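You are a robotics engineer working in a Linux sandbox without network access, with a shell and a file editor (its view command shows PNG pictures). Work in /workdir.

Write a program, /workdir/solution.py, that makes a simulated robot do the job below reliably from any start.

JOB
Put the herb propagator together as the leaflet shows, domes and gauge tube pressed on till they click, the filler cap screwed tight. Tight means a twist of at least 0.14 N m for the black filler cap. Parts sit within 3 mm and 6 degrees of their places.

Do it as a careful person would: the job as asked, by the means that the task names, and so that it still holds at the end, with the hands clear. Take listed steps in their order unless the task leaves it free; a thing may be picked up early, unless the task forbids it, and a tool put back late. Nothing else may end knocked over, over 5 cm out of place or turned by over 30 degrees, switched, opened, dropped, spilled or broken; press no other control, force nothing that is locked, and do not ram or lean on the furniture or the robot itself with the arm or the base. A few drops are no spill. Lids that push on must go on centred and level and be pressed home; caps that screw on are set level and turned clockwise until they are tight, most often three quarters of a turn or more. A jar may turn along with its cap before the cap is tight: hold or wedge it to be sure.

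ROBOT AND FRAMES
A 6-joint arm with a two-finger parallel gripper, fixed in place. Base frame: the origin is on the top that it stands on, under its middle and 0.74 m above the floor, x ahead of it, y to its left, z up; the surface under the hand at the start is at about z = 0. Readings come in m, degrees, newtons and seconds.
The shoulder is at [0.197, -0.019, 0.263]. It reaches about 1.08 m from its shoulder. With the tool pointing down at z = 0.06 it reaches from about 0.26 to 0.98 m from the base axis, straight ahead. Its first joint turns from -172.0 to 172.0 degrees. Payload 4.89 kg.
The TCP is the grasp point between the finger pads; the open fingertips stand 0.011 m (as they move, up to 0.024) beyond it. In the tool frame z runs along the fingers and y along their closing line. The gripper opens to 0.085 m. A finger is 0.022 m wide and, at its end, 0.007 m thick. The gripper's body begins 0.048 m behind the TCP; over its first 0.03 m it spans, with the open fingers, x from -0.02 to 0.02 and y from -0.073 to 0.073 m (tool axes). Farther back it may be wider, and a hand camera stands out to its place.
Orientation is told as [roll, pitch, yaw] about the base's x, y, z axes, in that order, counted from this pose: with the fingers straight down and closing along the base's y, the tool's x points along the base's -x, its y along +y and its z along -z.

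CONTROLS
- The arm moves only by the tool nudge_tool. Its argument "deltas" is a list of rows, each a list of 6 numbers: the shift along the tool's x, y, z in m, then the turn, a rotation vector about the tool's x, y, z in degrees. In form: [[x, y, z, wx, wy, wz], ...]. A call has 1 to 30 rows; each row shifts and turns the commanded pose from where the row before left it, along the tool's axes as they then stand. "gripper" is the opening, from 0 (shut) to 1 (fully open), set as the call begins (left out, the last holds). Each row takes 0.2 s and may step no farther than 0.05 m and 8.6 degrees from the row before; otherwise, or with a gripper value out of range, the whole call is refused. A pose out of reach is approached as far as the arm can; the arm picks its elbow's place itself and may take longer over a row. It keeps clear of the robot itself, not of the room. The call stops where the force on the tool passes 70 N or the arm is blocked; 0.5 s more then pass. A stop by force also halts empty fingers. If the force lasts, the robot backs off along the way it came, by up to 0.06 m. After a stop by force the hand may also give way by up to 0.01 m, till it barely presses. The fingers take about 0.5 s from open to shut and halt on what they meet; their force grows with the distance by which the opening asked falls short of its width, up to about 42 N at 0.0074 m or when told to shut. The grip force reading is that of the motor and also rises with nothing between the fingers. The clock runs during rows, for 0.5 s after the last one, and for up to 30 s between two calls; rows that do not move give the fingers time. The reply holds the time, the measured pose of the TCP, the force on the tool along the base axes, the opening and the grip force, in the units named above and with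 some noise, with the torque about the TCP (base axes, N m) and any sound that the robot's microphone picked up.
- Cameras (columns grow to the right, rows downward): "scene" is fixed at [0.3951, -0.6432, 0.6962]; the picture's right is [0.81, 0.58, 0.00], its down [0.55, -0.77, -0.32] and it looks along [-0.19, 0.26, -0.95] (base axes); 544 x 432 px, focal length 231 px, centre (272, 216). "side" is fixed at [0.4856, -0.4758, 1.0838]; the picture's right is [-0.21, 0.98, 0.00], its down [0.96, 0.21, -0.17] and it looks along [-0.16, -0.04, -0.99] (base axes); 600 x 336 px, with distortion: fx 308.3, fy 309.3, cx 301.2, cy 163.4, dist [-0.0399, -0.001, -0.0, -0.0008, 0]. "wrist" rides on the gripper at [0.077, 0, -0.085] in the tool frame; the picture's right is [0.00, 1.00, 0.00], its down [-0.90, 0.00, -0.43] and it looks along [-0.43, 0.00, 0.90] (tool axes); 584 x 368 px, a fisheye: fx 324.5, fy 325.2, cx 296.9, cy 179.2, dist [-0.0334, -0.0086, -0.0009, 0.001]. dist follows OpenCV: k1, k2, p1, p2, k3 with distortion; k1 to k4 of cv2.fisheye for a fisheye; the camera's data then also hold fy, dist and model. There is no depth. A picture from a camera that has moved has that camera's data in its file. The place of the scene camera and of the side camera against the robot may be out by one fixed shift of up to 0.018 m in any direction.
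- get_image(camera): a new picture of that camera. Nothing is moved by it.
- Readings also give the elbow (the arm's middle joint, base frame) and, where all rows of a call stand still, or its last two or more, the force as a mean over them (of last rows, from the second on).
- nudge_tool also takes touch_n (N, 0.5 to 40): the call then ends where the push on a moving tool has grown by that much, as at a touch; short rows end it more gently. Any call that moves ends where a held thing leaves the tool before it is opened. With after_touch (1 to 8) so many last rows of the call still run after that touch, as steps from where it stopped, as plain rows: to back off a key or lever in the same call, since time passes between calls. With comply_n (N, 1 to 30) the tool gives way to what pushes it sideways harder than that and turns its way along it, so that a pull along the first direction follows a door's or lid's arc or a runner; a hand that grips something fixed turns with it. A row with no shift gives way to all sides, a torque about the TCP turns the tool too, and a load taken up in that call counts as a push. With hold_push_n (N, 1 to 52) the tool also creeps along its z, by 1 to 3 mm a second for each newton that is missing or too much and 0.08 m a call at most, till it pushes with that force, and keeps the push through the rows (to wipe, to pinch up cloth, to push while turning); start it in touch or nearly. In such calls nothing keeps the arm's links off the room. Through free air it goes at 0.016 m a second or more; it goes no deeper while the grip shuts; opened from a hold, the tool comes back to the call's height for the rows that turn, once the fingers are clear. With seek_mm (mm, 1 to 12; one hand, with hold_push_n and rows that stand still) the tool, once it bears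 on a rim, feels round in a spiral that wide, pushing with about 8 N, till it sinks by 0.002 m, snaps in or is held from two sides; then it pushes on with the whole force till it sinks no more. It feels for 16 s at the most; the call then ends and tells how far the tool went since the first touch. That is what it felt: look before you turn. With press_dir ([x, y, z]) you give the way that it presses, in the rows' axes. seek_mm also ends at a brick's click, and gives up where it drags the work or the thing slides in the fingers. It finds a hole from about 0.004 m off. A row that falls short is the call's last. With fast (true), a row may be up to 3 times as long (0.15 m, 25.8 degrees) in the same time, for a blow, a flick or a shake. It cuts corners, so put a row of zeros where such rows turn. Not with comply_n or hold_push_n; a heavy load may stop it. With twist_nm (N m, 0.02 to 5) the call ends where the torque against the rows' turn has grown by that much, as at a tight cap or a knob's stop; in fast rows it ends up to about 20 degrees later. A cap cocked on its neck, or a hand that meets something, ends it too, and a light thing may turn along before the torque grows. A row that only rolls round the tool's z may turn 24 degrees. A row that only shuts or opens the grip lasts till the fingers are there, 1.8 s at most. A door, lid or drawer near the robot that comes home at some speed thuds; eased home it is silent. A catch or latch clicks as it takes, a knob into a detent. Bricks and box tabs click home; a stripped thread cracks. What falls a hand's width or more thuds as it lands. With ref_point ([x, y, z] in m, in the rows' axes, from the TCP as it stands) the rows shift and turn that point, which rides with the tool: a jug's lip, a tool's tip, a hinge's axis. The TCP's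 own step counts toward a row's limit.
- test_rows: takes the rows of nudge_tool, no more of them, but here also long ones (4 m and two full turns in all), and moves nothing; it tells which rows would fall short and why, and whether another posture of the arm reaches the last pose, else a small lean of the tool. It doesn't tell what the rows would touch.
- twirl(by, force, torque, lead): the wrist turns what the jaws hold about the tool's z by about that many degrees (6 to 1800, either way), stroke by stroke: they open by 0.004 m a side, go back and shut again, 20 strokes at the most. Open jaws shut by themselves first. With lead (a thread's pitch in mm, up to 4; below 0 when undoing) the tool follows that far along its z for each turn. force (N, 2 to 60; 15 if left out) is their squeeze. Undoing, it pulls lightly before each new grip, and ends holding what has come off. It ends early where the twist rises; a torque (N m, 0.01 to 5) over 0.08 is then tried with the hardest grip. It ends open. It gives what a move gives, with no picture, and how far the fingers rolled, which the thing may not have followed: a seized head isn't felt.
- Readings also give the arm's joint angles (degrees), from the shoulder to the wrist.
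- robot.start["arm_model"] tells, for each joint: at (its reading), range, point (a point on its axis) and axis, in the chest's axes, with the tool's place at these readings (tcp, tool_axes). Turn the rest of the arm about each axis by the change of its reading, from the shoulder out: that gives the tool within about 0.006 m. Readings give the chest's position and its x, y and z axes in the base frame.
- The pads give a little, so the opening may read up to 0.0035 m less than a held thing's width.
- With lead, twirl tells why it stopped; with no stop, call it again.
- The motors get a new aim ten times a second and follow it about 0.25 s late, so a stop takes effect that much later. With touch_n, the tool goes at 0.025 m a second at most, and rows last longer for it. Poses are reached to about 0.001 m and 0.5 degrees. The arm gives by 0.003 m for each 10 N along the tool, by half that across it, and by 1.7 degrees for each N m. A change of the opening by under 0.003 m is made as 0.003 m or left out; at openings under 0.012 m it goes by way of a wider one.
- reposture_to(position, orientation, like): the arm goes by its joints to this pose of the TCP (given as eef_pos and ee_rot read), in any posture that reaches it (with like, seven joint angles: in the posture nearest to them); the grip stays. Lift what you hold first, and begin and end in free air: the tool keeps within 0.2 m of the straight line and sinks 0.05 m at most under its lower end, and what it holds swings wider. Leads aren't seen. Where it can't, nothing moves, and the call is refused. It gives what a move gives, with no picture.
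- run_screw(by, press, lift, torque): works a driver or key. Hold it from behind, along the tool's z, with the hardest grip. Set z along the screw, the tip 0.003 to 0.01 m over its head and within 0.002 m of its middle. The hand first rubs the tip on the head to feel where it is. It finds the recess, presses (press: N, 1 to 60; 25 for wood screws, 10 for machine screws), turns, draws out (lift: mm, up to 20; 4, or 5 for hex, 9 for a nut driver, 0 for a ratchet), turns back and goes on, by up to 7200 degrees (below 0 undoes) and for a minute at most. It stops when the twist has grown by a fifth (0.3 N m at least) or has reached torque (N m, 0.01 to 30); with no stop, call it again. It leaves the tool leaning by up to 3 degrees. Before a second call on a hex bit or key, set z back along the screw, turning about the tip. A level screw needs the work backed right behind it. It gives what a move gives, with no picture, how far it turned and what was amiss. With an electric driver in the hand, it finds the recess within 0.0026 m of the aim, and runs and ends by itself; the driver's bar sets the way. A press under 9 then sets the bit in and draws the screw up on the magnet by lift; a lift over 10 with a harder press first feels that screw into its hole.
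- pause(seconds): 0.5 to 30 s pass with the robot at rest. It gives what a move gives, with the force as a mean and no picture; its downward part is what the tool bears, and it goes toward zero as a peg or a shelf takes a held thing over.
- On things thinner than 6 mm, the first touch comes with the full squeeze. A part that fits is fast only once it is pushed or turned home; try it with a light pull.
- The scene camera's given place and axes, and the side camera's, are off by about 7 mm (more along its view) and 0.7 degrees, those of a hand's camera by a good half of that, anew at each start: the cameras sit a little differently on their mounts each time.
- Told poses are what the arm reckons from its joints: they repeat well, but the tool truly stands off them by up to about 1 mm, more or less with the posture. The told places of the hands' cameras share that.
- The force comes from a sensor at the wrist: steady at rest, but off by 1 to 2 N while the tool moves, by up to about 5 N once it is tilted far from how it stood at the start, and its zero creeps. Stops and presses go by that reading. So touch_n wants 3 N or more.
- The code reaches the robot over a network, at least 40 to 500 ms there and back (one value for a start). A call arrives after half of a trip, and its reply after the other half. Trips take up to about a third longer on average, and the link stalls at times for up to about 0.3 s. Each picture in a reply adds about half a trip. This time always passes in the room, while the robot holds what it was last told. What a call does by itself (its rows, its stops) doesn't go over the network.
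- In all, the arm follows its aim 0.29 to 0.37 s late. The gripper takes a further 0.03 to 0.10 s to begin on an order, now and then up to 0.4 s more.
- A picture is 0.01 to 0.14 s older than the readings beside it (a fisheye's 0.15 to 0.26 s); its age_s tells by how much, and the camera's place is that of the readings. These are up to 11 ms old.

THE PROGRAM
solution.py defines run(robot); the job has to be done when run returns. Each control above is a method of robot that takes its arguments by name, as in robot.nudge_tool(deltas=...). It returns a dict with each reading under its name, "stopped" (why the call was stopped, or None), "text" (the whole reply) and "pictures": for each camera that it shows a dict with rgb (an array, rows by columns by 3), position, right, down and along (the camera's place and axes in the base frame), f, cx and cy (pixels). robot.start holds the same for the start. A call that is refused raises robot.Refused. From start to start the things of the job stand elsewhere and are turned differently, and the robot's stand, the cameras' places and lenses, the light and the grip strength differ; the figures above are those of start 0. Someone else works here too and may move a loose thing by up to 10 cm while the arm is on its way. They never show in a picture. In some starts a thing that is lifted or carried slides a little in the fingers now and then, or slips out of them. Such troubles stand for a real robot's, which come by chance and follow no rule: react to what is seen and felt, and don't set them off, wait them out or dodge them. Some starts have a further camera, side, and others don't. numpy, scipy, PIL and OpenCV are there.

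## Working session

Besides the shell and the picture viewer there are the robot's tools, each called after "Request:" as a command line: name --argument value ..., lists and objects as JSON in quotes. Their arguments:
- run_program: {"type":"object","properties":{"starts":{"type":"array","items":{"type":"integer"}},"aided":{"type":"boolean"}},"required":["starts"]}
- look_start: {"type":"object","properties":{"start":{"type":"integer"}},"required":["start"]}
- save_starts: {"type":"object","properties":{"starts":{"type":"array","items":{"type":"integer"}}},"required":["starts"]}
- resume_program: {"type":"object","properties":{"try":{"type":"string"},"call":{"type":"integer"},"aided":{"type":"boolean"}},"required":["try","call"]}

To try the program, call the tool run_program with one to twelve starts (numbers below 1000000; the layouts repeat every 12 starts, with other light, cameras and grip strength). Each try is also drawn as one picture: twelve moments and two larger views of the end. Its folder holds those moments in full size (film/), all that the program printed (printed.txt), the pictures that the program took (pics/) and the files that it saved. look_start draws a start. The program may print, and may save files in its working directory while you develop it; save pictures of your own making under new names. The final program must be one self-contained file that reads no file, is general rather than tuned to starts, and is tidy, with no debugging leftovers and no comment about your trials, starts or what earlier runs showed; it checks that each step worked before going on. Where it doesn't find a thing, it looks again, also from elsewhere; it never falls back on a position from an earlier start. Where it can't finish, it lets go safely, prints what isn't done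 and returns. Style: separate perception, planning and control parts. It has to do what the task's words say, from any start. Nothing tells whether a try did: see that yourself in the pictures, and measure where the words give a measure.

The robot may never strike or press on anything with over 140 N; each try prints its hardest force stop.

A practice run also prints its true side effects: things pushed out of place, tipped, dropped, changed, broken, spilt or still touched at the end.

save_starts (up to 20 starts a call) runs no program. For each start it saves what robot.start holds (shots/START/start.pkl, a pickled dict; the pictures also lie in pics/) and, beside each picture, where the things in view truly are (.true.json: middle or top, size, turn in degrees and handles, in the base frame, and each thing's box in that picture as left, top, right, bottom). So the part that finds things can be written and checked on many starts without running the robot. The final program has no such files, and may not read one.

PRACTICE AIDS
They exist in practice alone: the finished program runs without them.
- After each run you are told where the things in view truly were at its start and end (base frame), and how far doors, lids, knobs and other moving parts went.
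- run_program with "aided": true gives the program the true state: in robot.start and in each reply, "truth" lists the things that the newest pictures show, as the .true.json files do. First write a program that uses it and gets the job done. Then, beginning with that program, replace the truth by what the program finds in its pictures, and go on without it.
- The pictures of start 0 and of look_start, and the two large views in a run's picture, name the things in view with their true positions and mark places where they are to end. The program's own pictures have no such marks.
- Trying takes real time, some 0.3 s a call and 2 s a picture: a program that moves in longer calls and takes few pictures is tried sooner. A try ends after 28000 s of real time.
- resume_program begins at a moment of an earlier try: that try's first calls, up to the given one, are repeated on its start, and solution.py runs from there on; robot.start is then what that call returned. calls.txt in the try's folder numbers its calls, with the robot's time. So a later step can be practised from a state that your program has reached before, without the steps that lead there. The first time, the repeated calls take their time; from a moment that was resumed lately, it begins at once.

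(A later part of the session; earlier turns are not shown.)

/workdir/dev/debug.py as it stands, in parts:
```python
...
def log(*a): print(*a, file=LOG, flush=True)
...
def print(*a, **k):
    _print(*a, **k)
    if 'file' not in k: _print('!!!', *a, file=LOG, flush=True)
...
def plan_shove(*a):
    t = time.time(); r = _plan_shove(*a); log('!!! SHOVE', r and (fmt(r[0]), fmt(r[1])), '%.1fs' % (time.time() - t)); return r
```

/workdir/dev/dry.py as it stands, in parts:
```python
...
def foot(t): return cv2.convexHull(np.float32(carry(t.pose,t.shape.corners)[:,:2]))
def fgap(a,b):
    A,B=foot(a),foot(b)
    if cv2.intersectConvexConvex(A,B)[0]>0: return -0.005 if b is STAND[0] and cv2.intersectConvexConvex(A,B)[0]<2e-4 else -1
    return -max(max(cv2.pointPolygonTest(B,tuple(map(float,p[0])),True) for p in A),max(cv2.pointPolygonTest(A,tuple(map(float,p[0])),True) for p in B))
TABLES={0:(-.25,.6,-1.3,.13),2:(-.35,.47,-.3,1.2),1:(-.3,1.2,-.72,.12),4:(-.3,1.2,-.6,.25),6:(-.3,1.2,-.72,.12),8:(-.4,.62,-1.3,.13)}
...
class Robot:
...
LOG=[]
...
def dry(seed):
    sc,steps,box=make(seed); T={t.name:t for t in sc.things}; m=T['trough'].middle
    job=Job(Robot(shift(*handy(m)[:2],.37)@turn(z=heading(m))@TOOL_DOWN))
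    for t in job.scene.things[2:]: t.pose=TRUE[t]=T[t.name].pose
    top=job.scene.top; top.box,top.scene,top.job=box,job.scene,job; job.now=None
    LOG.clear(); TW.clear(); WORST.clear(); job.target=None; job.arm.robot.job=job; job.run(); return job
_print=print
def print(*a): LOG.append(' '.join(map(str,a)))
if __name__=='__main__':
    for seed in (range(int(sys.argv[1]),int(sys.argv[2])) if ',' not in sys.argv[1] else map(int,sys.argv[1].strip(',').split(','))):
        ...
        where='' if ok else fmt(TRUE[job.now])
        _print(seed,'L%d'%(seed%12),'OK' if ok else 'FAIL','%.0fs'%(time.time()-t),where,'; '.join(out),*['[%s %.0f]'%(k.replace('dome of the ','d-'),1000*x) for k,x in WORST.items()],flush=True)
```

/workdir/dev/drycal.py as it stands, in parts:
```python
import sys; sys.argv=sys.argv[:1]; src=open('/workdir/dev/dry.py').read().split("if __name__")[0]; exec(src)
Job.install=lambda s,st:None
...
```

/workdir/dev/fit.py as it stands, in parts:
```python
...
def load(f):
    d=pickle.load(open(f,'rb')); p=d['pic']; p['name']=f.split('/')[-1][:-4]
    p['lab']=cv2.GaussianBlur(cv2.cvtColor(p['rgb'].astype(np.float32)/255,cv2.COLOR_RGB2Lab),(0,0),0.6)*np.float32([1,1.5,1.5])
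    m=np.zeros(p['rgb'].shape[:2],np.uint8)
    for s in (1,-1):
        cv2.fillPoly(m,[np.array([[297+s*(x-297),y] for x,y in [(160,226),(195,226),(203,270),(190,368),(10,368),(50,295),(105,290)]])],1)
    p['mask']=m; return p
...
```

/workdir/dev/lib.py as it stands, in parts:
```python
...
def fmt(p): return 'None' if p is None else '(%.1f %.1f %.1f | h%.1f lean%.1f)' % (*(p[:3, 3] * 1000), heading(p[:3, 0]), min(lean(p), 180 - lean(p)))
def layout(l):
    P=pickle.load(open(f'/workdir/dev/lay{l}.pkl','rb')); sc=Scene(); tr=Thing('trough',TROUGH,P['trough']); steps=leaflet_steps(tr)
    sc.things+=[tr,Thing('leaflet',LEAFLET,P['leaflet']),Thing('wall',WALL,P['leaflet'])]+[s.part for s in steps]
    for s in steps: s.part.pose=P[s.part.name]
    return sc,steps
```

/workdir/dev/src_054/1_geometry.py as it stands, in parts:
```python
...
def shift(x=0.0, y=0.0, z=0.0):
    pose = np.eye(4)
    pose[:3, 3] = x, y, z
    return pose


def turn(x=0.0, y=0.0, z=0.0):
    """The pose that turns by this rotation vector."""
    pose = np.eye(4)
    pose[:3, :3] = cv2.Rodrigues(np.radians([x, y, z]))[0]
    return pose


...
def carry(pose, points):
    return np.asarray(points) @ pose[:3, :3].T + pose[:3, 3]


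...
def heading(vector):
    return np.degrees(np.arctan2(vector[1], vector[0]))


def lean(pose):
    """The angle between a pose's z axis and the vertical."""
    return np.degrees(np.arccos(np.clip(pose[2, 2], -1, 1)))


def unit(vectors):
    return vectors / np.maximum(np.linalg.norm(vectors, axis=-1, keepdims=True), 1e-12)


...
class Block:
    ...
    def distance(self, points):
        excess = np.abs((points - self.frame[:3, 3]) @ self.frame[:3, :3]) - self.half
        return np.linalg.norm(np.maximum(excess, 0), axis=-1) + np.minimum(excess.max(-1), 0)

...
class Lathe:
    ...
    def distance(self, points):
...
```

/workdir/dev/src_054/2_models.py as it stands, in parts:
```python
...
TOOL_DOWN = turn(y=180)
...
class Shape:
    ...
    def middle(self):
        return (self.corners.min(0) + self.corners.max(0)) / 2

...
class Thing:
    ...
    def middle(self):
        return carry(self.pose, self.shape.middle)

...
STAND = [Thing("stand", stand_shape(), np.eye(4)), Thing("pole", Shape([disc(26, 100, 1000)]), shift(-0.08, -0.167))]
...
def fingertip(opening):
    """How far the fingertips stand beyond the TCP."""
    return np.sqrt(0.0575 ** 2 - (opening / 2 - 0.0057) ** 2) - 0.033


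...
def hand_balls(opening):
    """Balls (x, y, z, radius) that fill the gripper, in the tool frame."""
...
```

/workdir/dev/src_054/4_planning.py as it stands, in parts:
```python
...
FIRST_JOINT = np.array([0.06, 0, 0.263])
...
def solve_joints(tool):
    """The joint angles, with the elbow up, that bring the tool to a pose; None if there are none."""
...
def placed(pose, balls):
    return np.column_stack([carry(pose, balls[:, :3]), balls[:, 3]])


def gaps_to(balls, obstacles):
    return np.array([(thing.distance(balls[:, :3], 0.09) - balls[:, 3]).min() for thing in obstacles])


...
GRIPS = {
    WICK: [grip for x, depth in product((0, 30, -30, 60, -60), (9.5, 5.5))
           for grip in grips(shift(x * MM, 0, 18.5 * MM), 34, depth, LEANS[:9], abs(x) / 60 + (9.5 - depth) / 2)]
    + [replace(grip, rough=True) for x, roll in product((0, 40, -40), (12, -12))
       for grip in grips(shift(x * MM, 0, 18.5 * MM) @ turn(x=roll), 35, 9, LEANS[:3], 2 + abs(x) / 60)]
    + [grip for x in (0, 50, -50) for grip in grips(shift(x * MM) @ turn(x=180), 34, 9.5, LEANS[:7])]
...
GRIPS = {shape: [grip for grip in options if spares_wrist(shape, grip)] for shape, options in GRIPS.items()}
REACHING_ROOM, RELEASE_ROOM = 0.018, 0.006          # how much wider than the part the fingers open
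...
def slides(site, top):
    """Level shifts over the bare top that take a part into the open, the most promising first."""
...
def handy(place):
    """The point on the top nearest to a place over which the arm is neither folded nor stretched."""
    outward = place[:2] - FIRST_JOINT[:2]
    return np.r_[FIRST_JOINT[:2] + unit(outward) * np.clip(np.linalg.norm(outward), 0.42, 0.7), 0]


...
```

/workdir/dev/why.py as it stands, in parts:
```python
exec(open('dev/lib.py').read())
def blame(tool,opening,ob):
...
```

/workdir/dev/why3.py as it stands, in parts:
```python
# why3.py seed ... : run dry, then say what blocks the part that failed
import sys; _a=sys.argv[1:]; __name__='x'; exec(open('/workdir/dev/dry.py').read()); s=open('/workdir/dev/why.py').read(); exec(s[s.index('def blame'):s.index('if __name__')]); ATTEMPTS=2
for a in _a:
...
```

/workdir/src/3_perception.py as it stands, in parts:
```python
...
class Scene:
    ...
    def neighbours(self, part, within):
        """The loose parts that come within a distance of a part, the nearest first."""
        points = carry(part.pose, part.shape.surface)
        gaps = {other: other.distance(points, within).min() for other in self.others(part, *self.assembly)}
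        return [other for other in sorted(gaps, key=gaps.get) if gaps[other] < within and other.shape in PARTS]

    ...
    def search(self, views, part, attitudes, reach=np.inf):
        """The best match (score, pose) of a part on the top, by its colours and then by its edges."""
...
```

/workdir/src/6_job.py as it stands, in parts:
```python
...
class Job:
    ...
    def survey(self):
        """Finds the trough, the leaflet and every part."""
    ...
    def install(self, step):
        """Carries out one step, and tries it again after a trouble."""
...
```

```bash
cd /workdir; cat > /tmp/w3.py <<'E'
import re,glob,numpy as np
for f in sorted(glob.glob('runs/0[2-5]*_start*/log.txt')):
    run=f.split('/')[1]
    if int(run[:3]) not in (24,30,32,35,48,52,54,55): continue
    last={}; slipped=set()
    for ln in open(f):
        m=re.search(r'grasp (.*?) \d+ \(',ln)
        if m: slipped.add(m.group(1))
        m=re.search(r'search (.*?) ([01]\.\d\d) \((\S+) (\S+) (\S+) \| h(\S+) lean(\S+)\)',ln)
        if m and float(m.group(2))>0.55:
            n=m.group(1); p=np.array([float(m.group(i)) for i in (3,4,6)])
            if n in last and np.linalg.norm(p[:2]-last[n][:2])>15 and (n not in slipped or 1):
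                print(run,n,'grasped' if n in slipped else '',last[n],p,'d=%.0f'%np.linalg.norm(p[:2]-last[n][:2]),'dr=%.0f'%(np.hypot(p[0]-60,p[1])-np.hypot(last[n][0]-60,last[n][1])))
            last[n]=p
E
python3 /tmp/w3.py | head -70
```

```text
024_start38 wick bar grasped [-41.2 276.1 103.7] [-23.5 288.3 106.2] d=21 dr=6
024_start38 gauge tube grasped [112.2 931.2 144. ] [3.524e+02 5.225e+02 4.000e-01] d=474 dr=-334
024_start40 gauge tube grasped [ 165.6 -118.6  -97.6] [ 4.347e+02  8.170e+01 -2.000e-01] d=335 dr=225
024_start40 orange pot  [ 787.2 -177.7   -0. ] [ 780.  -230.5   -0. ] d=53 dr=7
024_start42 pot deck grasped [ 572.4 -340.  -171.2] [ 522.3 -120.7 -152.9] d=225 dr=-137
024_start47 gauge tube grasped [ 198.  -147.3 -146.4] [ 183.5 -374.5  -91.7] d=228 dr=192
030_start48 gauge tube grasped [ 138.5 -303.8  -45.1] [ 354.  -282.4    1.1] d=217 dr=94
030_start49 gauge tube grasped [ 348.3 -356.9  104.5] [ 316.2 -395.9   -0. ] d=51 dr=13
030_start50 gauge tube grasped [113.1 930.5 142.6] [ 41.7 660.8 134.2] d=279 dr=-271
030_start51 gauge tube grasped [ 287.9 -207.   102.6] [ 392.6 -202.    -0.5] d=105 dr=81
030_start53 gauge tube grasped [ 512.1 -146.5  153.1] [475.  -24.2 -90.7] d=128 dr=-60
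030_start55 wick bar grasped [  53.3 -847.4  118.6] [ 5.016e+02 -2.410e+02 -5.000e-01] d=754 dr=-344
030_start56 gauge tube grasped [ -52.8 -486.2   91.2] [ 235.5 -780.3  134.6] d=412 dr=301
030_start56 dome of the blue pot grasped [-142.1 -274.4    0. ] [ 260.1 -361.8   -0. ] d=412 dr=73
030_start57 orange pot grasped [ 426.5 -513.2    0. ] [ 417.8 -447.4   -0. ] d=66 dr=-58
030_start59 gauge tube grasped [ 198.5 -146.6 -145.6] [ 433.9 -164.8   -0.6] d=236 dr=207
032_start52 gauge tube grasped [ 164.6 -119.5  -97.6] [481.3  22.9  45.6] d=347 dr=263
032_start60 gauge tube grasped [ 138.7 -304.2  -45.7] [ 3.551e+02 -2.778e+02  1.000e-01] d=218 dr=91
032_start61 gauge tube grasped [ 348.6 -356.9  104.6] [ 3.145e+02 -3.583e+02  3.000e-01] d=34 dr=-19
032_start61 yellow pot grasped [583.8 -35.7   0. ] [590.9 -21.4 -93.7] d=16 dr=6
032_start61 yellow pot grasped [591.  -21.5 -93. ] [590.7 -37.8  85.5] d=16 dr=1
032_start62 gauge tube grasped [112.1 931.1 143.2] [ 3.522e+02  5.243e+02 -1.000e-01] d=472 dr=-332
032_start63 pot deck grasped [ 133.4 -387.1  -81.8] [ 126.9 -309.2  -81.6] d=78 dr=-78
032_start63 gauge tube grasped [ 289.8 -207.9  103.2] [ 395.5 -197.7    0.8] d=106 dr=80
032_start64 wick bar grasped [ 860.2 -349.8  143.4] [ 835.2 -431.9  148.9] d=86 dr=14
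032_start64 wick bar grasped [ 835.6 -431.3  148.7] [820.3  39.6  -0. ] d=471 dr=-126
032_start64 gauge tube grasped [ 166.3 -117.9  -98. ] [480.7  26.3  44.6] d=346 dr=263
032_start65 gauge tube grasped [ 510.9 -146.1  153.3] [ 499.  -119.7    0. ] d=29 dr=-19
032_start68 gauge tube grasped [ -53.4 -485.3   90.3] [ 236.  -779.3  133.6] d=413 dr=301
032_start71 gauge tube grasped [ 198.6 -145.8 -144.8] [ 4.352e+02 -1.647e+02 -2.000e-01] d=237 dr=209
035_start72 gauge tube grasped [ 139.1 -304.5  -45.7] [ 354.7 -283.1   -0.4] d=217 dr=94
035_start72 blue pot grasped [ 462.2 -505.    -0. ] [ 389.1 -516.8    0. ] d=74 dr=-33
035_start73 gauge tube grasped [ 346.9 -357.4  103.8] [ 315.  -363.1   -0.9] d=32 dr=-15
035_start73 orange pot grasped [735.7  18.   -0. ] [727.6 -23.5  -0. ] d=42 dr=-8
035_start73 dome of the yellow pot grasped [ 175.6 -370.2   -0. ] [ 319.4 -382.5   90.3] d=144 dr=74
035_start73 dome of the yellow pot grasped [ 319.4 -382.5   90.3] [ 334.  -395.     7.8] d=19 dr=19
035_start73 dome of the yellow pot grasped [ 336.6 -393.8   12.5] [ 272.7 -359.4  178.7] d=73 dr=-64
035_start74 gauge tube grasped [111.1 930.2 142.8] [352.  520.8  -0.6] d=475 dr=-335
035_start75 gauge tube grasped [ 289.  -208.6  103.4] [ 397.  -199.4    1.3] d=108 dr=82
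035_start76 wick bar grasped [ 860.3 -349.5  142.9] [ 860.  -427.4  143.2] d=78 dr=34
035_start76 gauge tube grasped [ 165.9 -117.7  -98.2] [482.3  24.2  44.3] d=347 dr=265
035_start77 gauge tube grasped [ 511.2 -146.1  153.3] [ 500.  -119.3    0. ] d=29 dr=-18
035_start79 wick bar grasped [  55.6 -846.9  118.1] [ 5.012e+02 -2.418e+02 -5.000e-01] d=751 dr=-344
035_start80 gauge tube grasped [ -53.6 -485.9   91.2] [ 237.  -738.3  135.2] d=385 dr=260
035_start80 dome of the blue pot grasped [-143.2 -273.8    0. ] [ 258.2 -359.6   -0. ] d=410 dr=70
035_start83 gauge tube grasped [ 198.8 -146.5 -145.3] [ 433.8 -156.3   -2. ] d=235 dr=203
035_start83 orange pot grasped [ 507.4 -640.8    0. ] [ 535.9 -631.8   18.2] d=30 dr=9
048_start100 gauge tube grasped [ 166.3 -118.4  -98. ] [ 195.  -370.5   44.7] d=254 dr=235
048_start101 gauge tube grasped [ 513.1 -146.2  154.3] [ 410.6 -150.5    0. ] d=103 dr=-95
048_start102 wick bar grasped [ 778.3 -498.4   83. ] [ 775.9 -583.9   82.8] d=86 dr=50
048_start102 wick bar grasped [ 773.5 -591.8   82.7] [490.3  30.9  44.8] d=684 dr=-496
048_start103 wick bar grasped [  53.1 -846.1  118.5] [ 436.1 -673.4  179.7] d=420 dr=-75
048_start104 pot deck grasped [ 101.5 -605.1  128.9] [ 151.1 -648.5  128.5] d=66 dr=48
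048_start104 gauge tube grasped [ -53.9 -485.5   90.5] [ 183.8 -752.9  -90.7] d=358 dr=264
048_start104 dome of the blue pot grasped [-143.5 -274.1    0. ] [ 233.7 -348.5   44.9] d=384 dr=48
048_start105 gauge tube  [260.4 -79.9 107. ] [249.2 -36.3 -73.7] d=45 dr=-23
048_start105 orange pot grasped [ 425.  -512.7   -0. ] [ 373.6 -450.2    0. ] d=81 dr=-81
048_start106 filler cap grasped [ 287.1 -373.2   -0. ] [ 258.9 -310.7   -0. ] d=69 dr=-68
048_start107 gauge tube grasped [ 198.  -146.1 -144.8] [ 4.344e+02 -3.216e+02  1.000e-01] d=294 dr=293
048_start96 gauge tube grasped [ 138.2 -304.3  -45.4] [ 111.8 -230.6  -49.2] d=78 dr=-78
048_start96 yellow pot grasped [ 284.3 -979.4   -0. ] [ 254.9 -982.1 -175.7] d=30 dr=-4
048_start96 yellow pot grasped [ 254.9 -982.6 -176. ] [ 133.1 -774.7  149.6] d=241 dr=-224
048_start96 blue pot grasped [ 460.7 -504.6   -0. ] [ 438.2 -522.9   -0. ] d=29 dr=1
048_start97 gauge tube grasped [ 348.3 -356.6  104. ] [ 335.7 -372.3  116.1] d=20 dr=5
048_start98 pot deck grasped [  7.2 531.5  79.9] [-14.9 602.4  82.5] d=74 dr=73
048_start98 gauge tube grasped [112.9 930.4 143.1] [-4.17e+01  7.23e+02 -1.00e-01] d=259 dr=-202
048_start99 gauge tube grasped [ 287.4 -206.7  102.2] [ 381.4 -176.9   89.9] d=99 dr=60
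052_start108 gauge tube grasped [ 139.4 -304.   -45.5] [ 133.4 -349.5  -89.3] d=46 dr=43
052_start109 wick bar grasped [ 872.  -411.3   96.6] [ 912.8 -405.5   96.3] d=41 dr=34
052_start109 gauge tube grasped [ 348.2 -357.   105.1] [ 291.1 -333.   -45. ] d=62 dr=-53Exception ignored on flushing sys.stdout:
BrokenPipeError: [Errno 32] Broken pipe
```

```bash
cd /workdir; cat > dev/moved.py <<'E'
# moved.py first last : one step on the real layouts, after somebody moved its part (kinematic stand-in)
import sys
_src=open('/workdir/dev/dry.py').read().split("if __name__=='__main__':")[0]; exec(_src)
def case(seed,far=False):
    rng=np.random.default_rng(seed); l=seed%12; sc,steps=layout(l); T={t.name:t for t in sc.things}; box=TABLES.get(l,TABLES[0])
    k=(seed//12)%11; part=steps[k].part; p0=part.pose
    others=[T['leaflet'],T['trough']]+[s.part for s in steps[k+1:]]
    for _ in range(500):
        d,a=rng.uniform(.04,.1),rng.uniform(0,360); part.pose=shift(*carry(turn(z=a),(d,0,0)))@p0; f=foot(part)[:,0]
        if not(f[:,0].min()>box[0] and f[:,0].max()<box[1]-.01 and f[:,1].min()>box[2] and f[:,1].max()<box[3]-.01): continue
        if T['wall'].distance(part.middle[None],1)[0]<0.05: continue
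        if fgap(part,STAND[0])>-0.008 and all(fgap(part,o)>0.012 for o in others): break
    else: raise RuntimeError
    m=T['trough'].middle; job=Job(Robot(shift(*handy(m)[:2],.37)@turn(z=heading(m))@TOOL_DOWN))
    for t in job.scene.things[2:]: t.pose=TRUE[t]=T[t.name].pose
    top=job.scene.top; top.box,top.scene,top.job=box,job.scene,job; job.now=None
    LOG.clear(); TW.clear(); WORST.clear(); job.target=None; job.arm.robot.job=job; job.survey()
    for s in job.steps[:k]: s.part.pose=s.goal; job.scene.assembly[s.part]=s.base
    return job,job.steps[k]
if __name__=='__main__':
    for seed in (range(int(sys.argv[1]),int(sys.argv[2])) if ',' not in sys.argv[1] else map(int,sys.argv[1].strip(',').split(','))):
        t=time.time()
        try: job,step=case(seed)
        except (RuntimeError,AssertionError) as e: _print(seed,'SKIP',repr(e)); continue
        where=fmt(step.part.pose)+' r%.3f'%np.linalg.norm(step.part.middle[:2]-FIRST_JOINT[:2])
        try: job.install(step); ok=True
        except Trouble: ok=False
        out=[x.replace('dome of the ','d-') for x in LOG]; out=[x for i,x in enumerate(out) if x not in out[:i]]
        _print(seed,'L%d'%(seed%12),step.part.name,'OK' if ok else 'FAIL','%.0fs'%(time.time()-t),where,'; '.join(out),*['[%s %.0f]'%(k.replace('dome of the ','d-'),1000*x) for k,x in WORST.items()],flush=True)
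E
export OMP_NUM_THREADS=1; (timeout 560 python3 dev/moved.py 0 660 > /tmp/mvA.txt 2>&1 &) ; timeout 560 python3 dev/moved.py 660 1320 > /tmp/mvB.txt 2>&1; sleep 3; cat /tmp/mvA.txt /tmp/mvB.txt | wc -l; cat /tmp/mvA.txt /tmp/mvB.txt | grep -v " OK " | cut -c1-220
```

```text
555
128 L8 dome of the blue pot FAIL 51s (-219.5 -258.6 0.0 | h0.0 lean0.0) r0.381 d-blue pot: it cannot be gripped where it lies
139 L7 wick bar FAIL 64s (-4.0 -875.0 0.0 | h118.2 lean0.0) r0.877 via yellow pot; wick bar: it cannot be gripped where it lies
204 L0 yellow pot FAIL 101s (312.8 -1045.2 0.0 | h-0.0 lean0.0) r1.075 yellow pot: it cannot be gripped where it lies
799 L7 wick bar FAIL 64s (21.0 -903.0 0.0 | h118.2 lean0.0) r0.904 SHOVE wick bar; via yellow pot; wick bar: it cannot be gripped where it lies
920 L8 dome of the blue pot FAIL 61s (-173.5 -218.2 0.0 | h0.0 lean0.0) r0.320 d-blue pot: it cannot be gripped where it lies
931 L7 wick bar FAIL 56s (7.9 -902.9 0.0 | h118.2 lean0.0) r0.904 via yellow pot; wick bar: it cannot be gripped where it lies
```

```bash
cd /workdir; cat > /tmp/w4.py <<'E'
import sys
exec(open('/workdir/dev/moved.py').read().split("if __name__=='__main__':\n    for seed")[0].replace('''"if __name__=='__main__':"''','''"if __name__=='__main__':"'''))
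exec(open('dev/why.py').read().split("if __name__")[0].replace("exec(open('dev/lib.py').read())",""))
def least_gap(b,obs): return gaps_to(b,obs).min()
for seed in map(int,sys.argv[1:]):
    job,step=case(seed); p=step.part; ob=job.scene.others(p); res=[]
    _print(seed,p.name,fmt(p.pose),'leaflet',fmt(job.leaflet.pose))
    for i,g in enumerate(GRIPS[p.shape]):
        for lk in p.shape.likenesses:
            tool=p.pose@lk@g.pose
            if lean(tool@TOOL_DOWN)>80 or solve_joints(tool) is None: continue
            b=blame(tool,min(.085,g.width+RELEASE_ROOM),ob); res.append((b[0][0],i,fmt(tool),np.round(solve_joints(tool)),[(round(1000*x[0]),*x[1:]) for x in b[:3]]))
    _print(len(res))
    for r in sorted(res,key=lambda r:-r[0])[:6]: _print('   ',*r[1:])
E
python3 /tmp/w4.py 139 799 931 128 920; cat /tmp/mvA.txt /tmp/mvB.txt | grep " OK " | awk '{t=$0; sub(/.* OK /,"",t); sub(/s .*/,"",t); if (t+0>15) print}' | cut -c1-200
```

```text
139 wick bar (-4.0 -875.0 0.0 | h118.2 lean0.0) leaflet (44.4 -499.2 0.0 | h5.7 lean0.0)
136
    88 (-0.3 -875.8 32.3 | h-63.9 lean15.6) [-98.  73.  35. 107. 106. 145.] [(-24, 'at', 'fore', 'leaflet'), (-7, '-25', 'fore', 'leaflet'), (3, 'at', 'hand', 'table')]
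    90 (-0.3 -875.8 32.3 | h116.1 lean15.6) [-98.  73.  35. 107. 106. -35.] [(-24, 'at', 'fore', 'leaflet'), (-7, '-25', 'fore', 'leaflet'), (3, 'at', 'hand', 'table')]
    95 (17.5 -908.9 32.5 | h118.2 lean12.0) [-99.  73.  37. 117. 100. -37.] [(-30, 'at', 'fore', 'leaflet'), (-15, '-25', 'fore', 'leaflet'), (5, 'at', 'hand', 'table')]
    98 (17.5 -908.9 32.5 | h-61.8 lean12.0) [-99.  73.  37. 117. 100. 143.] [(-30, 'at', 'fore', 'leaflet'), (-15, '-25', 'fore', 'leaflet'), (5, 'at', 'hand', 'table')]
    28 (-16.7 -851.3 36.1 | h-61.8 lean10.0) [-102.   72.   34.   98.   96.  140.] [(-36, 'at', 'fore', 'leaflet'), (-32, 'at', 'fore', 'wall'), (-30, '-25', 'fore', 'wall')]
    44 (-16.7 -851.3 36.1 | h118.2 lean10.0) [-102.   72.   34.   98.   96.  -40.] [(-36, 'at', 'fore', 'leaflet'), (-32, 'at', 'fore', 'wall'), (-30, '-25', 'fore', 'wall')]
799 wick bar (21.0 -903.0 0.0 | h118.2 lean0.0) leaflet (44.4 -499.2 0.0 | h5.7 lean0.0)
118
    95 (42.6 -936.8 32.5 | h118.2 lean12.0) [-97.  81.  20. 108. 100. -36.] [(-7, 'at', 'fore', 'leaflet'), (5, 'at', 'hand', 'table'), (8, '-25', 'fore', 'leaflet')]
    98 (42.6 -936.8 32.5 | h-61.8 lean12.0) [-97.  81.  20. 108. 100. 144.] [(-7, 'at', 'fore', 'leaflet'), (5, 'at', 'hand', 'table'), (8, '-25', 'fore', 'leaflet')]
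    94 (5.9 -868.5 32.3 | h-63.9 lean15.6) [-98.  71.  38. 108. 106. 145.] [(-20, 'at', 'fore', 'leaflet'), (-3, '-25', 'fore', 'leaflet'), (3, 'at', 'hand', 'table')]
    102 (5.9 -868.5 32.3 | h116.1 lean15.6) [-98.  71.  38. 108. 106. -35.] [(-20, 'at', 'fore', 'leaflet'), (-3, '-25', 'fore', 'leaflet'), (3, 'at', 'hand', 'table')]
    86 (23.7 -901.6 32.5 | h-61.8 lean12.0) [-98.  71.  40. 118. 100. 143.] [(-26, 'at', 'fore', 'leaflet'), (-11, '-25', 'fore', 'leaflet'), (5, 'at', 'hand', 'table')]
    89 (23.7 -901.6 32.5 | h118.2 lean12.0) [-98.  71.  40. 118. 100. -37.] [(-26, 'at', 'fore', 'leaflet'), (-11, '-25', 'fore', 'leaflet'), (5, 'at', 'hand', 'table')]
931 wick bar (7.9 -902.9 0.0 | h118.2 lean0.0) leaflet (44.4 -499.2 0.0 | h5.7 lean0.0)
118
    95 (29.5 -936.7 32.5 | h118.2 lean12.0) [-98.  81.  20. 108. 100. -36.] [(-15, 'at', 'fore', 'leaflet'), (-1, '-25', 'fore', 'leaflet'), (5, 'at', 'hand', 'table')]
    98 (29.5 -936.7 32.5 | h-61.8 lean12.0) [-98.  81.  20. 108. 100. 144.] [(-15, 'at', 'fore', 'leaflet'), (-1, '-25', 'fore', 'leaflet'), (5, 'at', 'hand', 'table')]
    102 (-7.2 -868.4 32.3 | h116.1 lean15.6) [-99.  71.  38. 109. 106. -36.] [(-29, 'at', 'fore', 'leaflet'), (-12, '-25', 'fore', 'leaflet'), (3, 'at', 'hand', 'table')]
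    94 (-7.2 -868.4 32.3 | h-63.9 lean15.6) [-99.  71.  38. 109. 106. 144.] [(-29, 'at', 'fore', 'leaflet'), (-12, '-25', 'fore', 'leaflet'), (3, 'at', 'hand', 'table')]
    86 (10.6 -901.5 32.5 | h-61.8 lean12.0) [-99.  71.  40. 119. 100. 142.] [(-35, 'at', 'fore', 'leaflet'), (-20, '-25', 'fore', 'leaflet'), (5, 'at', 'hand', 'table')]
    89 (10.6 -901.5 32.5 | h118.2 lean12.0) [-99.  71.  40. 119. 100. -38.] [(-35, 'at', 'fore', 'leaflet'), (-20, '-25', 'fore', 'leaflet'), (5, 'at', 'hand', 'table')]
128 dome of the blue pot (-219.5 -258.6 0.0 | h0.0 lean0.0) leaflet (-14.4 -617.0 0.0 | h41.5 lean0.0)
18
    11 (-208.2 -269.9 69.5 | h135.0 lean75.0) [-121.   41.  128.  126.  159.  -46.] [(-12, 'at', 'fore', 'pole'), (-10, '-25', 'fore', 'pole'), (7, '-80', 'fore', 'pole')]
    12 (-208.2 -269.9 69.5 | h-45.0 lean75.0) [-121.   41.  128.  126.  159.  134.] [(-13, 'at', 'body', 'table'), (-12, 'at', 'fore', 'pole'), (-10, '-25', 'fore', 'pole')]
    19 (-210.7 -267.4 29.0 | h135.0 lean78.0) [-121.   49.  125.  125.  162.  -39.] [(-15, 'at', 'body', 'table'), (-10, '-25', 'body', 'table'), (2, '-80', 'body', 'table')]
    25 (-210.5 -267.7 23.4 | h135.0 lean75.0) [-121.   49.  127.  134.  160.  -46.] [(-17, 'at', 'body', 'table'), (-10, '-25', 'body', 'table'), (4, '-80', 'body', 'table')]
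    11 (-205.6 -266.6 69.5 | h150.0 lean75.0) [-120.   53.  138.  189.  165.  -88.] [(-27, 'at', 'fore', 'stand'), (-23, 'at', 'fore', 'pole'), (-5, '-25', 'fore', 'pole')]
    12 (-205.6 -266.6 69.5 | h-30.0 lean75.0) [-120.   53.  138.  189.  165.   92.] [(-27, 'at', 'fore', 'stand'), (-23, 'at', 'fore', 'pole'), (-13, 'at', 'body', 'table')]
920 dome of the blue pot (-173.5 -218.2 0.0 | h0.0 lean0.0) leaflet (-14.4 -617.0 0.0 | h41.5 lean0.0)
38
    17 (-165.1 -226.6 31.4 | h135.0 lean70.0) [-119.   45.  137.  145.  155.  -51.] [(-8, 'at', 'fore', 'pole'), (-2, 'at', 'body', 'table'), (3, 'at', 'hand', 'stand')]
    12 (-162.2 -229.5 69.5 | h-45.0 lean75.0) [-118.   38.  135.  126.  157.  140.] [(-14, 'at', 'fore', 'pole'), (-13, 'at', 'body', 'table'), (-8, '-25', 'fore', 'pole')]
    11 (-162.2 -229.5 69.5 | h135.0 lean75.0) [-118.   38.  135.  126.  157.  -40.] [(-14, 'at', 'fore', 'pole'), (-8, '-25', 'fore', 'pole'), (-5, 'at', 'hand', 'stand')]
    19 (-167.3 -229.0 29.0 | h120.0 lean78.0) [-122.   47.  122.  103.  149.  -21.] [(-15, 'at', 'body', 'table'), (-10, '-25', 'body', 'table'), (2, '-80', 'body', 'table')]
    25 (-167.1 -229.3 23.4 | h120.0 lean75.0) [-122.   46.  124.  109.  148.  -26.] [(-17, 'at', 'body', 'table'), (-10, '-25', 'body', 'table'), (4, '-80', 'body', 'table')]
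    25 (-164.4 -227.2 23.4 | h135.0 lean75.0) [-118.   47.  134.  134.  158.  -41.] [(-17, 'at', 'body', 'table'), (-10, '-25', 'body', 'table'), (-6, '-80', 'wrist', 'trough')]
848 L8 filler cap OK 16s (-84.6 -254.3 0.0 | h-0.0 lean0.0) r0.293 via d-blue pot; via filler cap
```

```bash
cd /workdir; python3 - <<'E'
import pickle
d=pickle.load(open('/workdir/shots/7/start.pkl','rb'))
print(d.keys()); print(d['arm_model'])
E
```

```text
dict_keys(['stopped', 'text', 't', 'eef_pos', 'ee_rot', 'contact_force', 'ft_torque', 'width', 'finger_force', 'joint angles', 'elbow', 'chest position', 'chest axes', 'pictures', 'arm_model'])
{'at': [-77.41, 14.11, 0.0, 96.11, 110.13, 89.97, -77.38], 'range': [[-170.0, 170.0], [-95.0, 112.0], [0.0, 0.0], [2.0, 164.0], [-66.0, 273.0], [-170.0, 170.0], [-175.0, 175.0]], 'point': [[0.06, 0.0, 0.0], [0.1947, 0.0301, 0.0], [0.1947, 0.0301, 0.0], [0.0894, -0.0996, 0.4122], [0.1696, -0.4586, 0.2767], [0.2935, -0.4309, 0.2767], [0.3153, -0.5284, 0.1766]], 'axis': [[0.0, 0.0, 1.0], [0.976, 0.2179, 0.0], [0.0, 0.0, 0.0], [0.976, 0.2179, 0.0], [-0.976, -0.2179, 0.0], [-0.2179, 0.976, 0.0016], [0.0002, 0.0016, -1.0]], 'slides': [False, False, False, False, False, False, False], 'tcp': [0.3153, -0.5281, 0.0345], 'tool_axes': [[-1.0, 0.0006, -0.0002], [0.0006, 1.0, 0.0016], [0.0002, 0.0016, -1.0]]}
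```

```bash
cd /workdir; cat > /tmp/w5.py <<'E'
import sys
exec(open('/tmp/w4.py').read().split("for seed in map")[0])
for seed in map(int,sys.argv[1:]):
    job,step=case(seed); p=step.part; job.now=p; site=job.site(p)
    _print(seed,p.name,fmt(p.pose),[(t.name,np.round(t.middle[:2],2).tolist()) for t in job.scene.neighbours(p,0.25)])
    S=slides(site,job.scene.top); _print([np.round(s[:2],2).tolist() for s in S])
    t=time.time(); r=plan_shove(site,job.scene.top); _print(r and (fmt(r[0]),fmt(r[1])),time.time()-t)
    site=replace(site,obstacles=[o for o in site.obstacles if 'pot' not in o.name or 'deck' in o.name])
    S=slides(site,job.scene.top); _print([np.round(s[:2],2).tolist() for s in S])
    t=time.time(); r=plan_shove(site,job.scene.top); _print(r and (fmt(r[0]),fmt(r[1])),time.time()-t)
E
python3 /tmp/w5.py 139 799 931 128 920
```

```text
139 wick bar (-4.0 -875.0 0.0 | h118.2 lean0.0) [('yellow pot', [0.17, -0.86]), ('pot deck', [0.14, -0.52])]
[[0.05, 0.01], [0.05, 0.0], [0.05, -0.01], [0.04, -0.03], [0.04, 0.02], [0.04, 0.04], [0.03, 0.04], [0.01, 0.05], [0.0, 0.05], [-0.01, 0.05], [-0.02, 0.04]]
None 6.9467926025390625
[[0.05, 0.01], [0.1, 0.0], [0.05, -0.01], [0.04, -0.03], [0.04, 0.02], [0.04, -0.04], [0.04, 0.04], [0.03, 0.04], [0.01, 0.05], [0.0, 0.05], [-0.01, 0.05]]
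None 7.546777248382568
799 wick bar (21.0 -903.0 0.0 | h118.2 lean0.0) [('yellow pot', [0.17, -0.86]), ('pot deck', [0.14, -0.52])]
[[0.04, 0.04], [0.03, 0.04], [0.04, 0.02], [0.05, 0.01], [0.05, 0.0], [0.01, 0.05], [0.05, -0.01], [-0.04, 0.04], [0.0, 0.05], [-0.01, 0.05], [-0.02, 0.04]]
('(105.4 -972.8 30.3 | h-135.0 lean25.0)', '(70.0 -937.5 30.3 | h-135.0 lean25.0)') 4.815680503845215
[[0.04, 0.04], [0.04, 0.02], [0.1, 0.03], [0.03, 0.04], [0.05, 0.0], [0.05, -0.01], [0.01, 0.05], [0.04, -0.03], [0.0, 0.05], [-0.01, 0.05], [-0.02, 0.04]]
('(91.2 -991.3 25.5 | h-45.0 lean45.0)', '(66.2 -948.0 25.5 | h-45.0 lean45.0)') 6.182249546051025
931 wick bar (7.9 -902.9 0.0 | h118.2 lean0.0) [('yellow pot', [0.17, -0.86]), ('pot deck', [0.14, -0.52])]
[[0.04, 0.04], [0.04, 0.02], [0.05, 0.01], [0.03, 0.04], [0.05, 0.0], [0.05, -0.01], [0.01, 0.05], [0.0, 0.05], [-0.01, 0.05], [-0.02, 0.04]]
None 5.940343141555786
[[0.04, 0.04], [0.1, 0.03], [0.04, 0.02], [0.05, 0.0], [0.03, 0.04], [0.05, -0.01], [0.04, -0.03], [0.01, 0.05], [0.0, 0.05], [-0.01, 0.05], [-0.02, 0.04]]
None 6.317500114440918
128 dome of the blue pot (-219.5 -258.6 0.0 | h0.0 lean0.0) []
[[0.11, -0.11], [0.14, -0.08], [0.05, -0.09], [0.15, -0.04], [0.03, -0.1], [-0.0, -0.1], [-0.01, -0.05], [-0.03, -0.04], [0.05, 0.0], [0.05, 0.01], [0.04, 0.02], [0.07, 0.07]]
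None 9.720893859863281
[[0.11, -0.11], [0.14, -0.08], [0.05, -0.09], [0.15, -0.04], [0.03, -0.1], [-0.0, -0.1], [-0.01, -0.05], [-0.03, -0.04], [0.05, 0.0], [0.05, 0.01], [0.04, 0.02], [0.07, 0.07]]
None 9.338274717330933
920 dome of the blue pot (-173.5 -218.2 0.0 | h0.0 lean0.0) []
[[0.08, -0.14], [0.11, -0.11], [0.14, -0.08], [0.04, -0.15], [-0.0, -0.16], [-0.03, -0.1], [-0.03, -0.04], [0.15, -0.04], [-0.04, -0.04], [0.16, 0.0], [0.15, 0.04], [0.03, 0.04], [0.09, 0.05], [0.04, 0.04]]
None 11.267898559570312
[[0.08, -0.14], [0.11, -0.11], [0.14, -0.08], [0.04, -0.15], [-0.0, -0.16], [-0.03, -0.1], [-0.03, -0.04], [0.15, -0.04], [-0.04, -0.04], [0.16, 0.0], [0.15, 0.04], [0.03, 0.04], [0.09, 0.05], [0.04, 0.04]]
None 11.683384895324707
```

```bash
cd /workdir; cat > /tmp/w6.py <<'E'
import sys
exec(open('/tmp/w4.py').read().split("for seed in map")[0])
for seed in map(int,sys.argv[1:]):
    job,step=case(seed); part=step.part; job.now=part; site=job.site(part); top=job.scene.top
    angles=range(0,360,45); body = carry(site.pose, part.shape.solids[0].corners)
    K=[(slant,side,roll) for slant, side, roll in product((0, 25, 45, 65), angles, angles) if slant or not side]
    turns = [turn(z=side) @ turn(y=slant) @ turn(z=roll) @ TOOL_DOWN @ shift(z=-fingertip(0.0)) for slant,side,roll in K]
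    res=[]
    for slide, share in product(slides(site, top)[:4], (0.4, 0.7)):
        tip = np.array([[*body[:, :2].mean(0), body[:, 2].min() + share * np.ptp(body[:, 2])]])
        while part.distance(tip)[0] < 0.01: tip -= 0.002 * unit(slide)
        for k,start in zip(K,shift(*tip[0]) @ turns):
            while gaps_to(placed(start, hand_balls(0.0)), [part]).min() < 0.003: start = shift(*-0.005 * unit(slide)) @ start
            if solve_joints(start) is None: continue
            b=blame(start,0.0,site.obstacles); res.append((b[0][0],np.round(slide[:2],2),share,k,fmt(start),[(round(1000*x[0]),*x[1:]) for x in b[:3]]))
    for r in sorted(res,key=lambda r:-r[0])[:10]: _print('   ',*r[1:])
E
python3 /tmp/w6.py 139 920
```

```text
    [0.05 0.01] 0.7 (45, 0, 0) (-38.1 -888.7 25.5 | h180.0 lean45.0) [(-7, 'at', 'fore', 'leaflet'), (1, 'at', 'hand', 'table'), (15, '-25', 'fore', 'leaflet')]
    [0.05 0.01] 0.7 (45, 0, 180) (-38.1 -888.7 25.5 | h-0.0 lean45.0) [(-7, 'at', 'fore', 'leaflet'), (1, 'at', 'hand', 'table'), (6, 'at', 'body', 'table')]
    [0.05 0.01] 0.7 (45, 0, 225) (-47.7 -891.3 25.5 | h54.7 lean45.0) [(-13, 'at', 'fore', 'leaflet'), (0, 'at', 'hand', 'table'), (8, '-25', 'fore', 'leaflet')]
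    [0.05 0.01] 0.7 (45, 0, 45) (-47.7 -891.3 25.5 | h-125.3 lean45.0) [(-13, 'at', 'fore', 'leaflet'), (0, 'at', 'hand', 'table'), (8, '-25', 'fore', 'leaflet')]
    [0.05 0.  ] 0.7 (45, 0, 0) (-43.9 -875.0 25.5 | h180.0 lean45.0) [(-14, 'at', 'fore', 'leaflet'), (1, 'at', 'hand', 'table'), (8, '-25', 'fore', 'leaflet')]
    [0.05 0.  ] 0.7 (45, 0, 180) (-43.9 -875.0 25.5 | h-0.0 lean45.0) [(-14, 'at', 'fore', 'leaflet'), (1, 'at', 'hand', 'table'), (6, 'at', 'body', 'table')]
    [0.05 0.01] 0.4 (45, 0, 180) (-47.7 -891.3 21.9 | h-0.0 lean45.0) [(-15, 'at', 'fore', 'leaflet'), (-3, 'at', 'hand', 'table'), (3, 'at', 'body', 'table')]
    [0.05 0.01] 0.4 (45, 0, 0) (-47.7 -891.3 21.9 | h180.0 lean45.0) [(-15, 'at', 'fore', 'leaflet'), (-3, 'at', 'hand', 'table'), (6, '-25', 'fore', 'leaflet')]
    [0.05 0.01] 0.4 (45, 0, 45) (-57.4 -893.9 21.9 | h-125.3 lean45.0) [(-21, 'at', 'fore', 'leaflet'), (-4, 'at', 'hand', 'table'), (0, '-25', 'fore', 'leaflet')]
    [0.05 0.01] 0.4 (45, 0, 225) (-57.4 -893.9 21.9 | h54.7 lean45.0) [(-21, 'at', 'fore', 'leaflet'), (-4, 'at', 'hand', 'table'), (0, '-25', 'fore', 'leaflet')]
```

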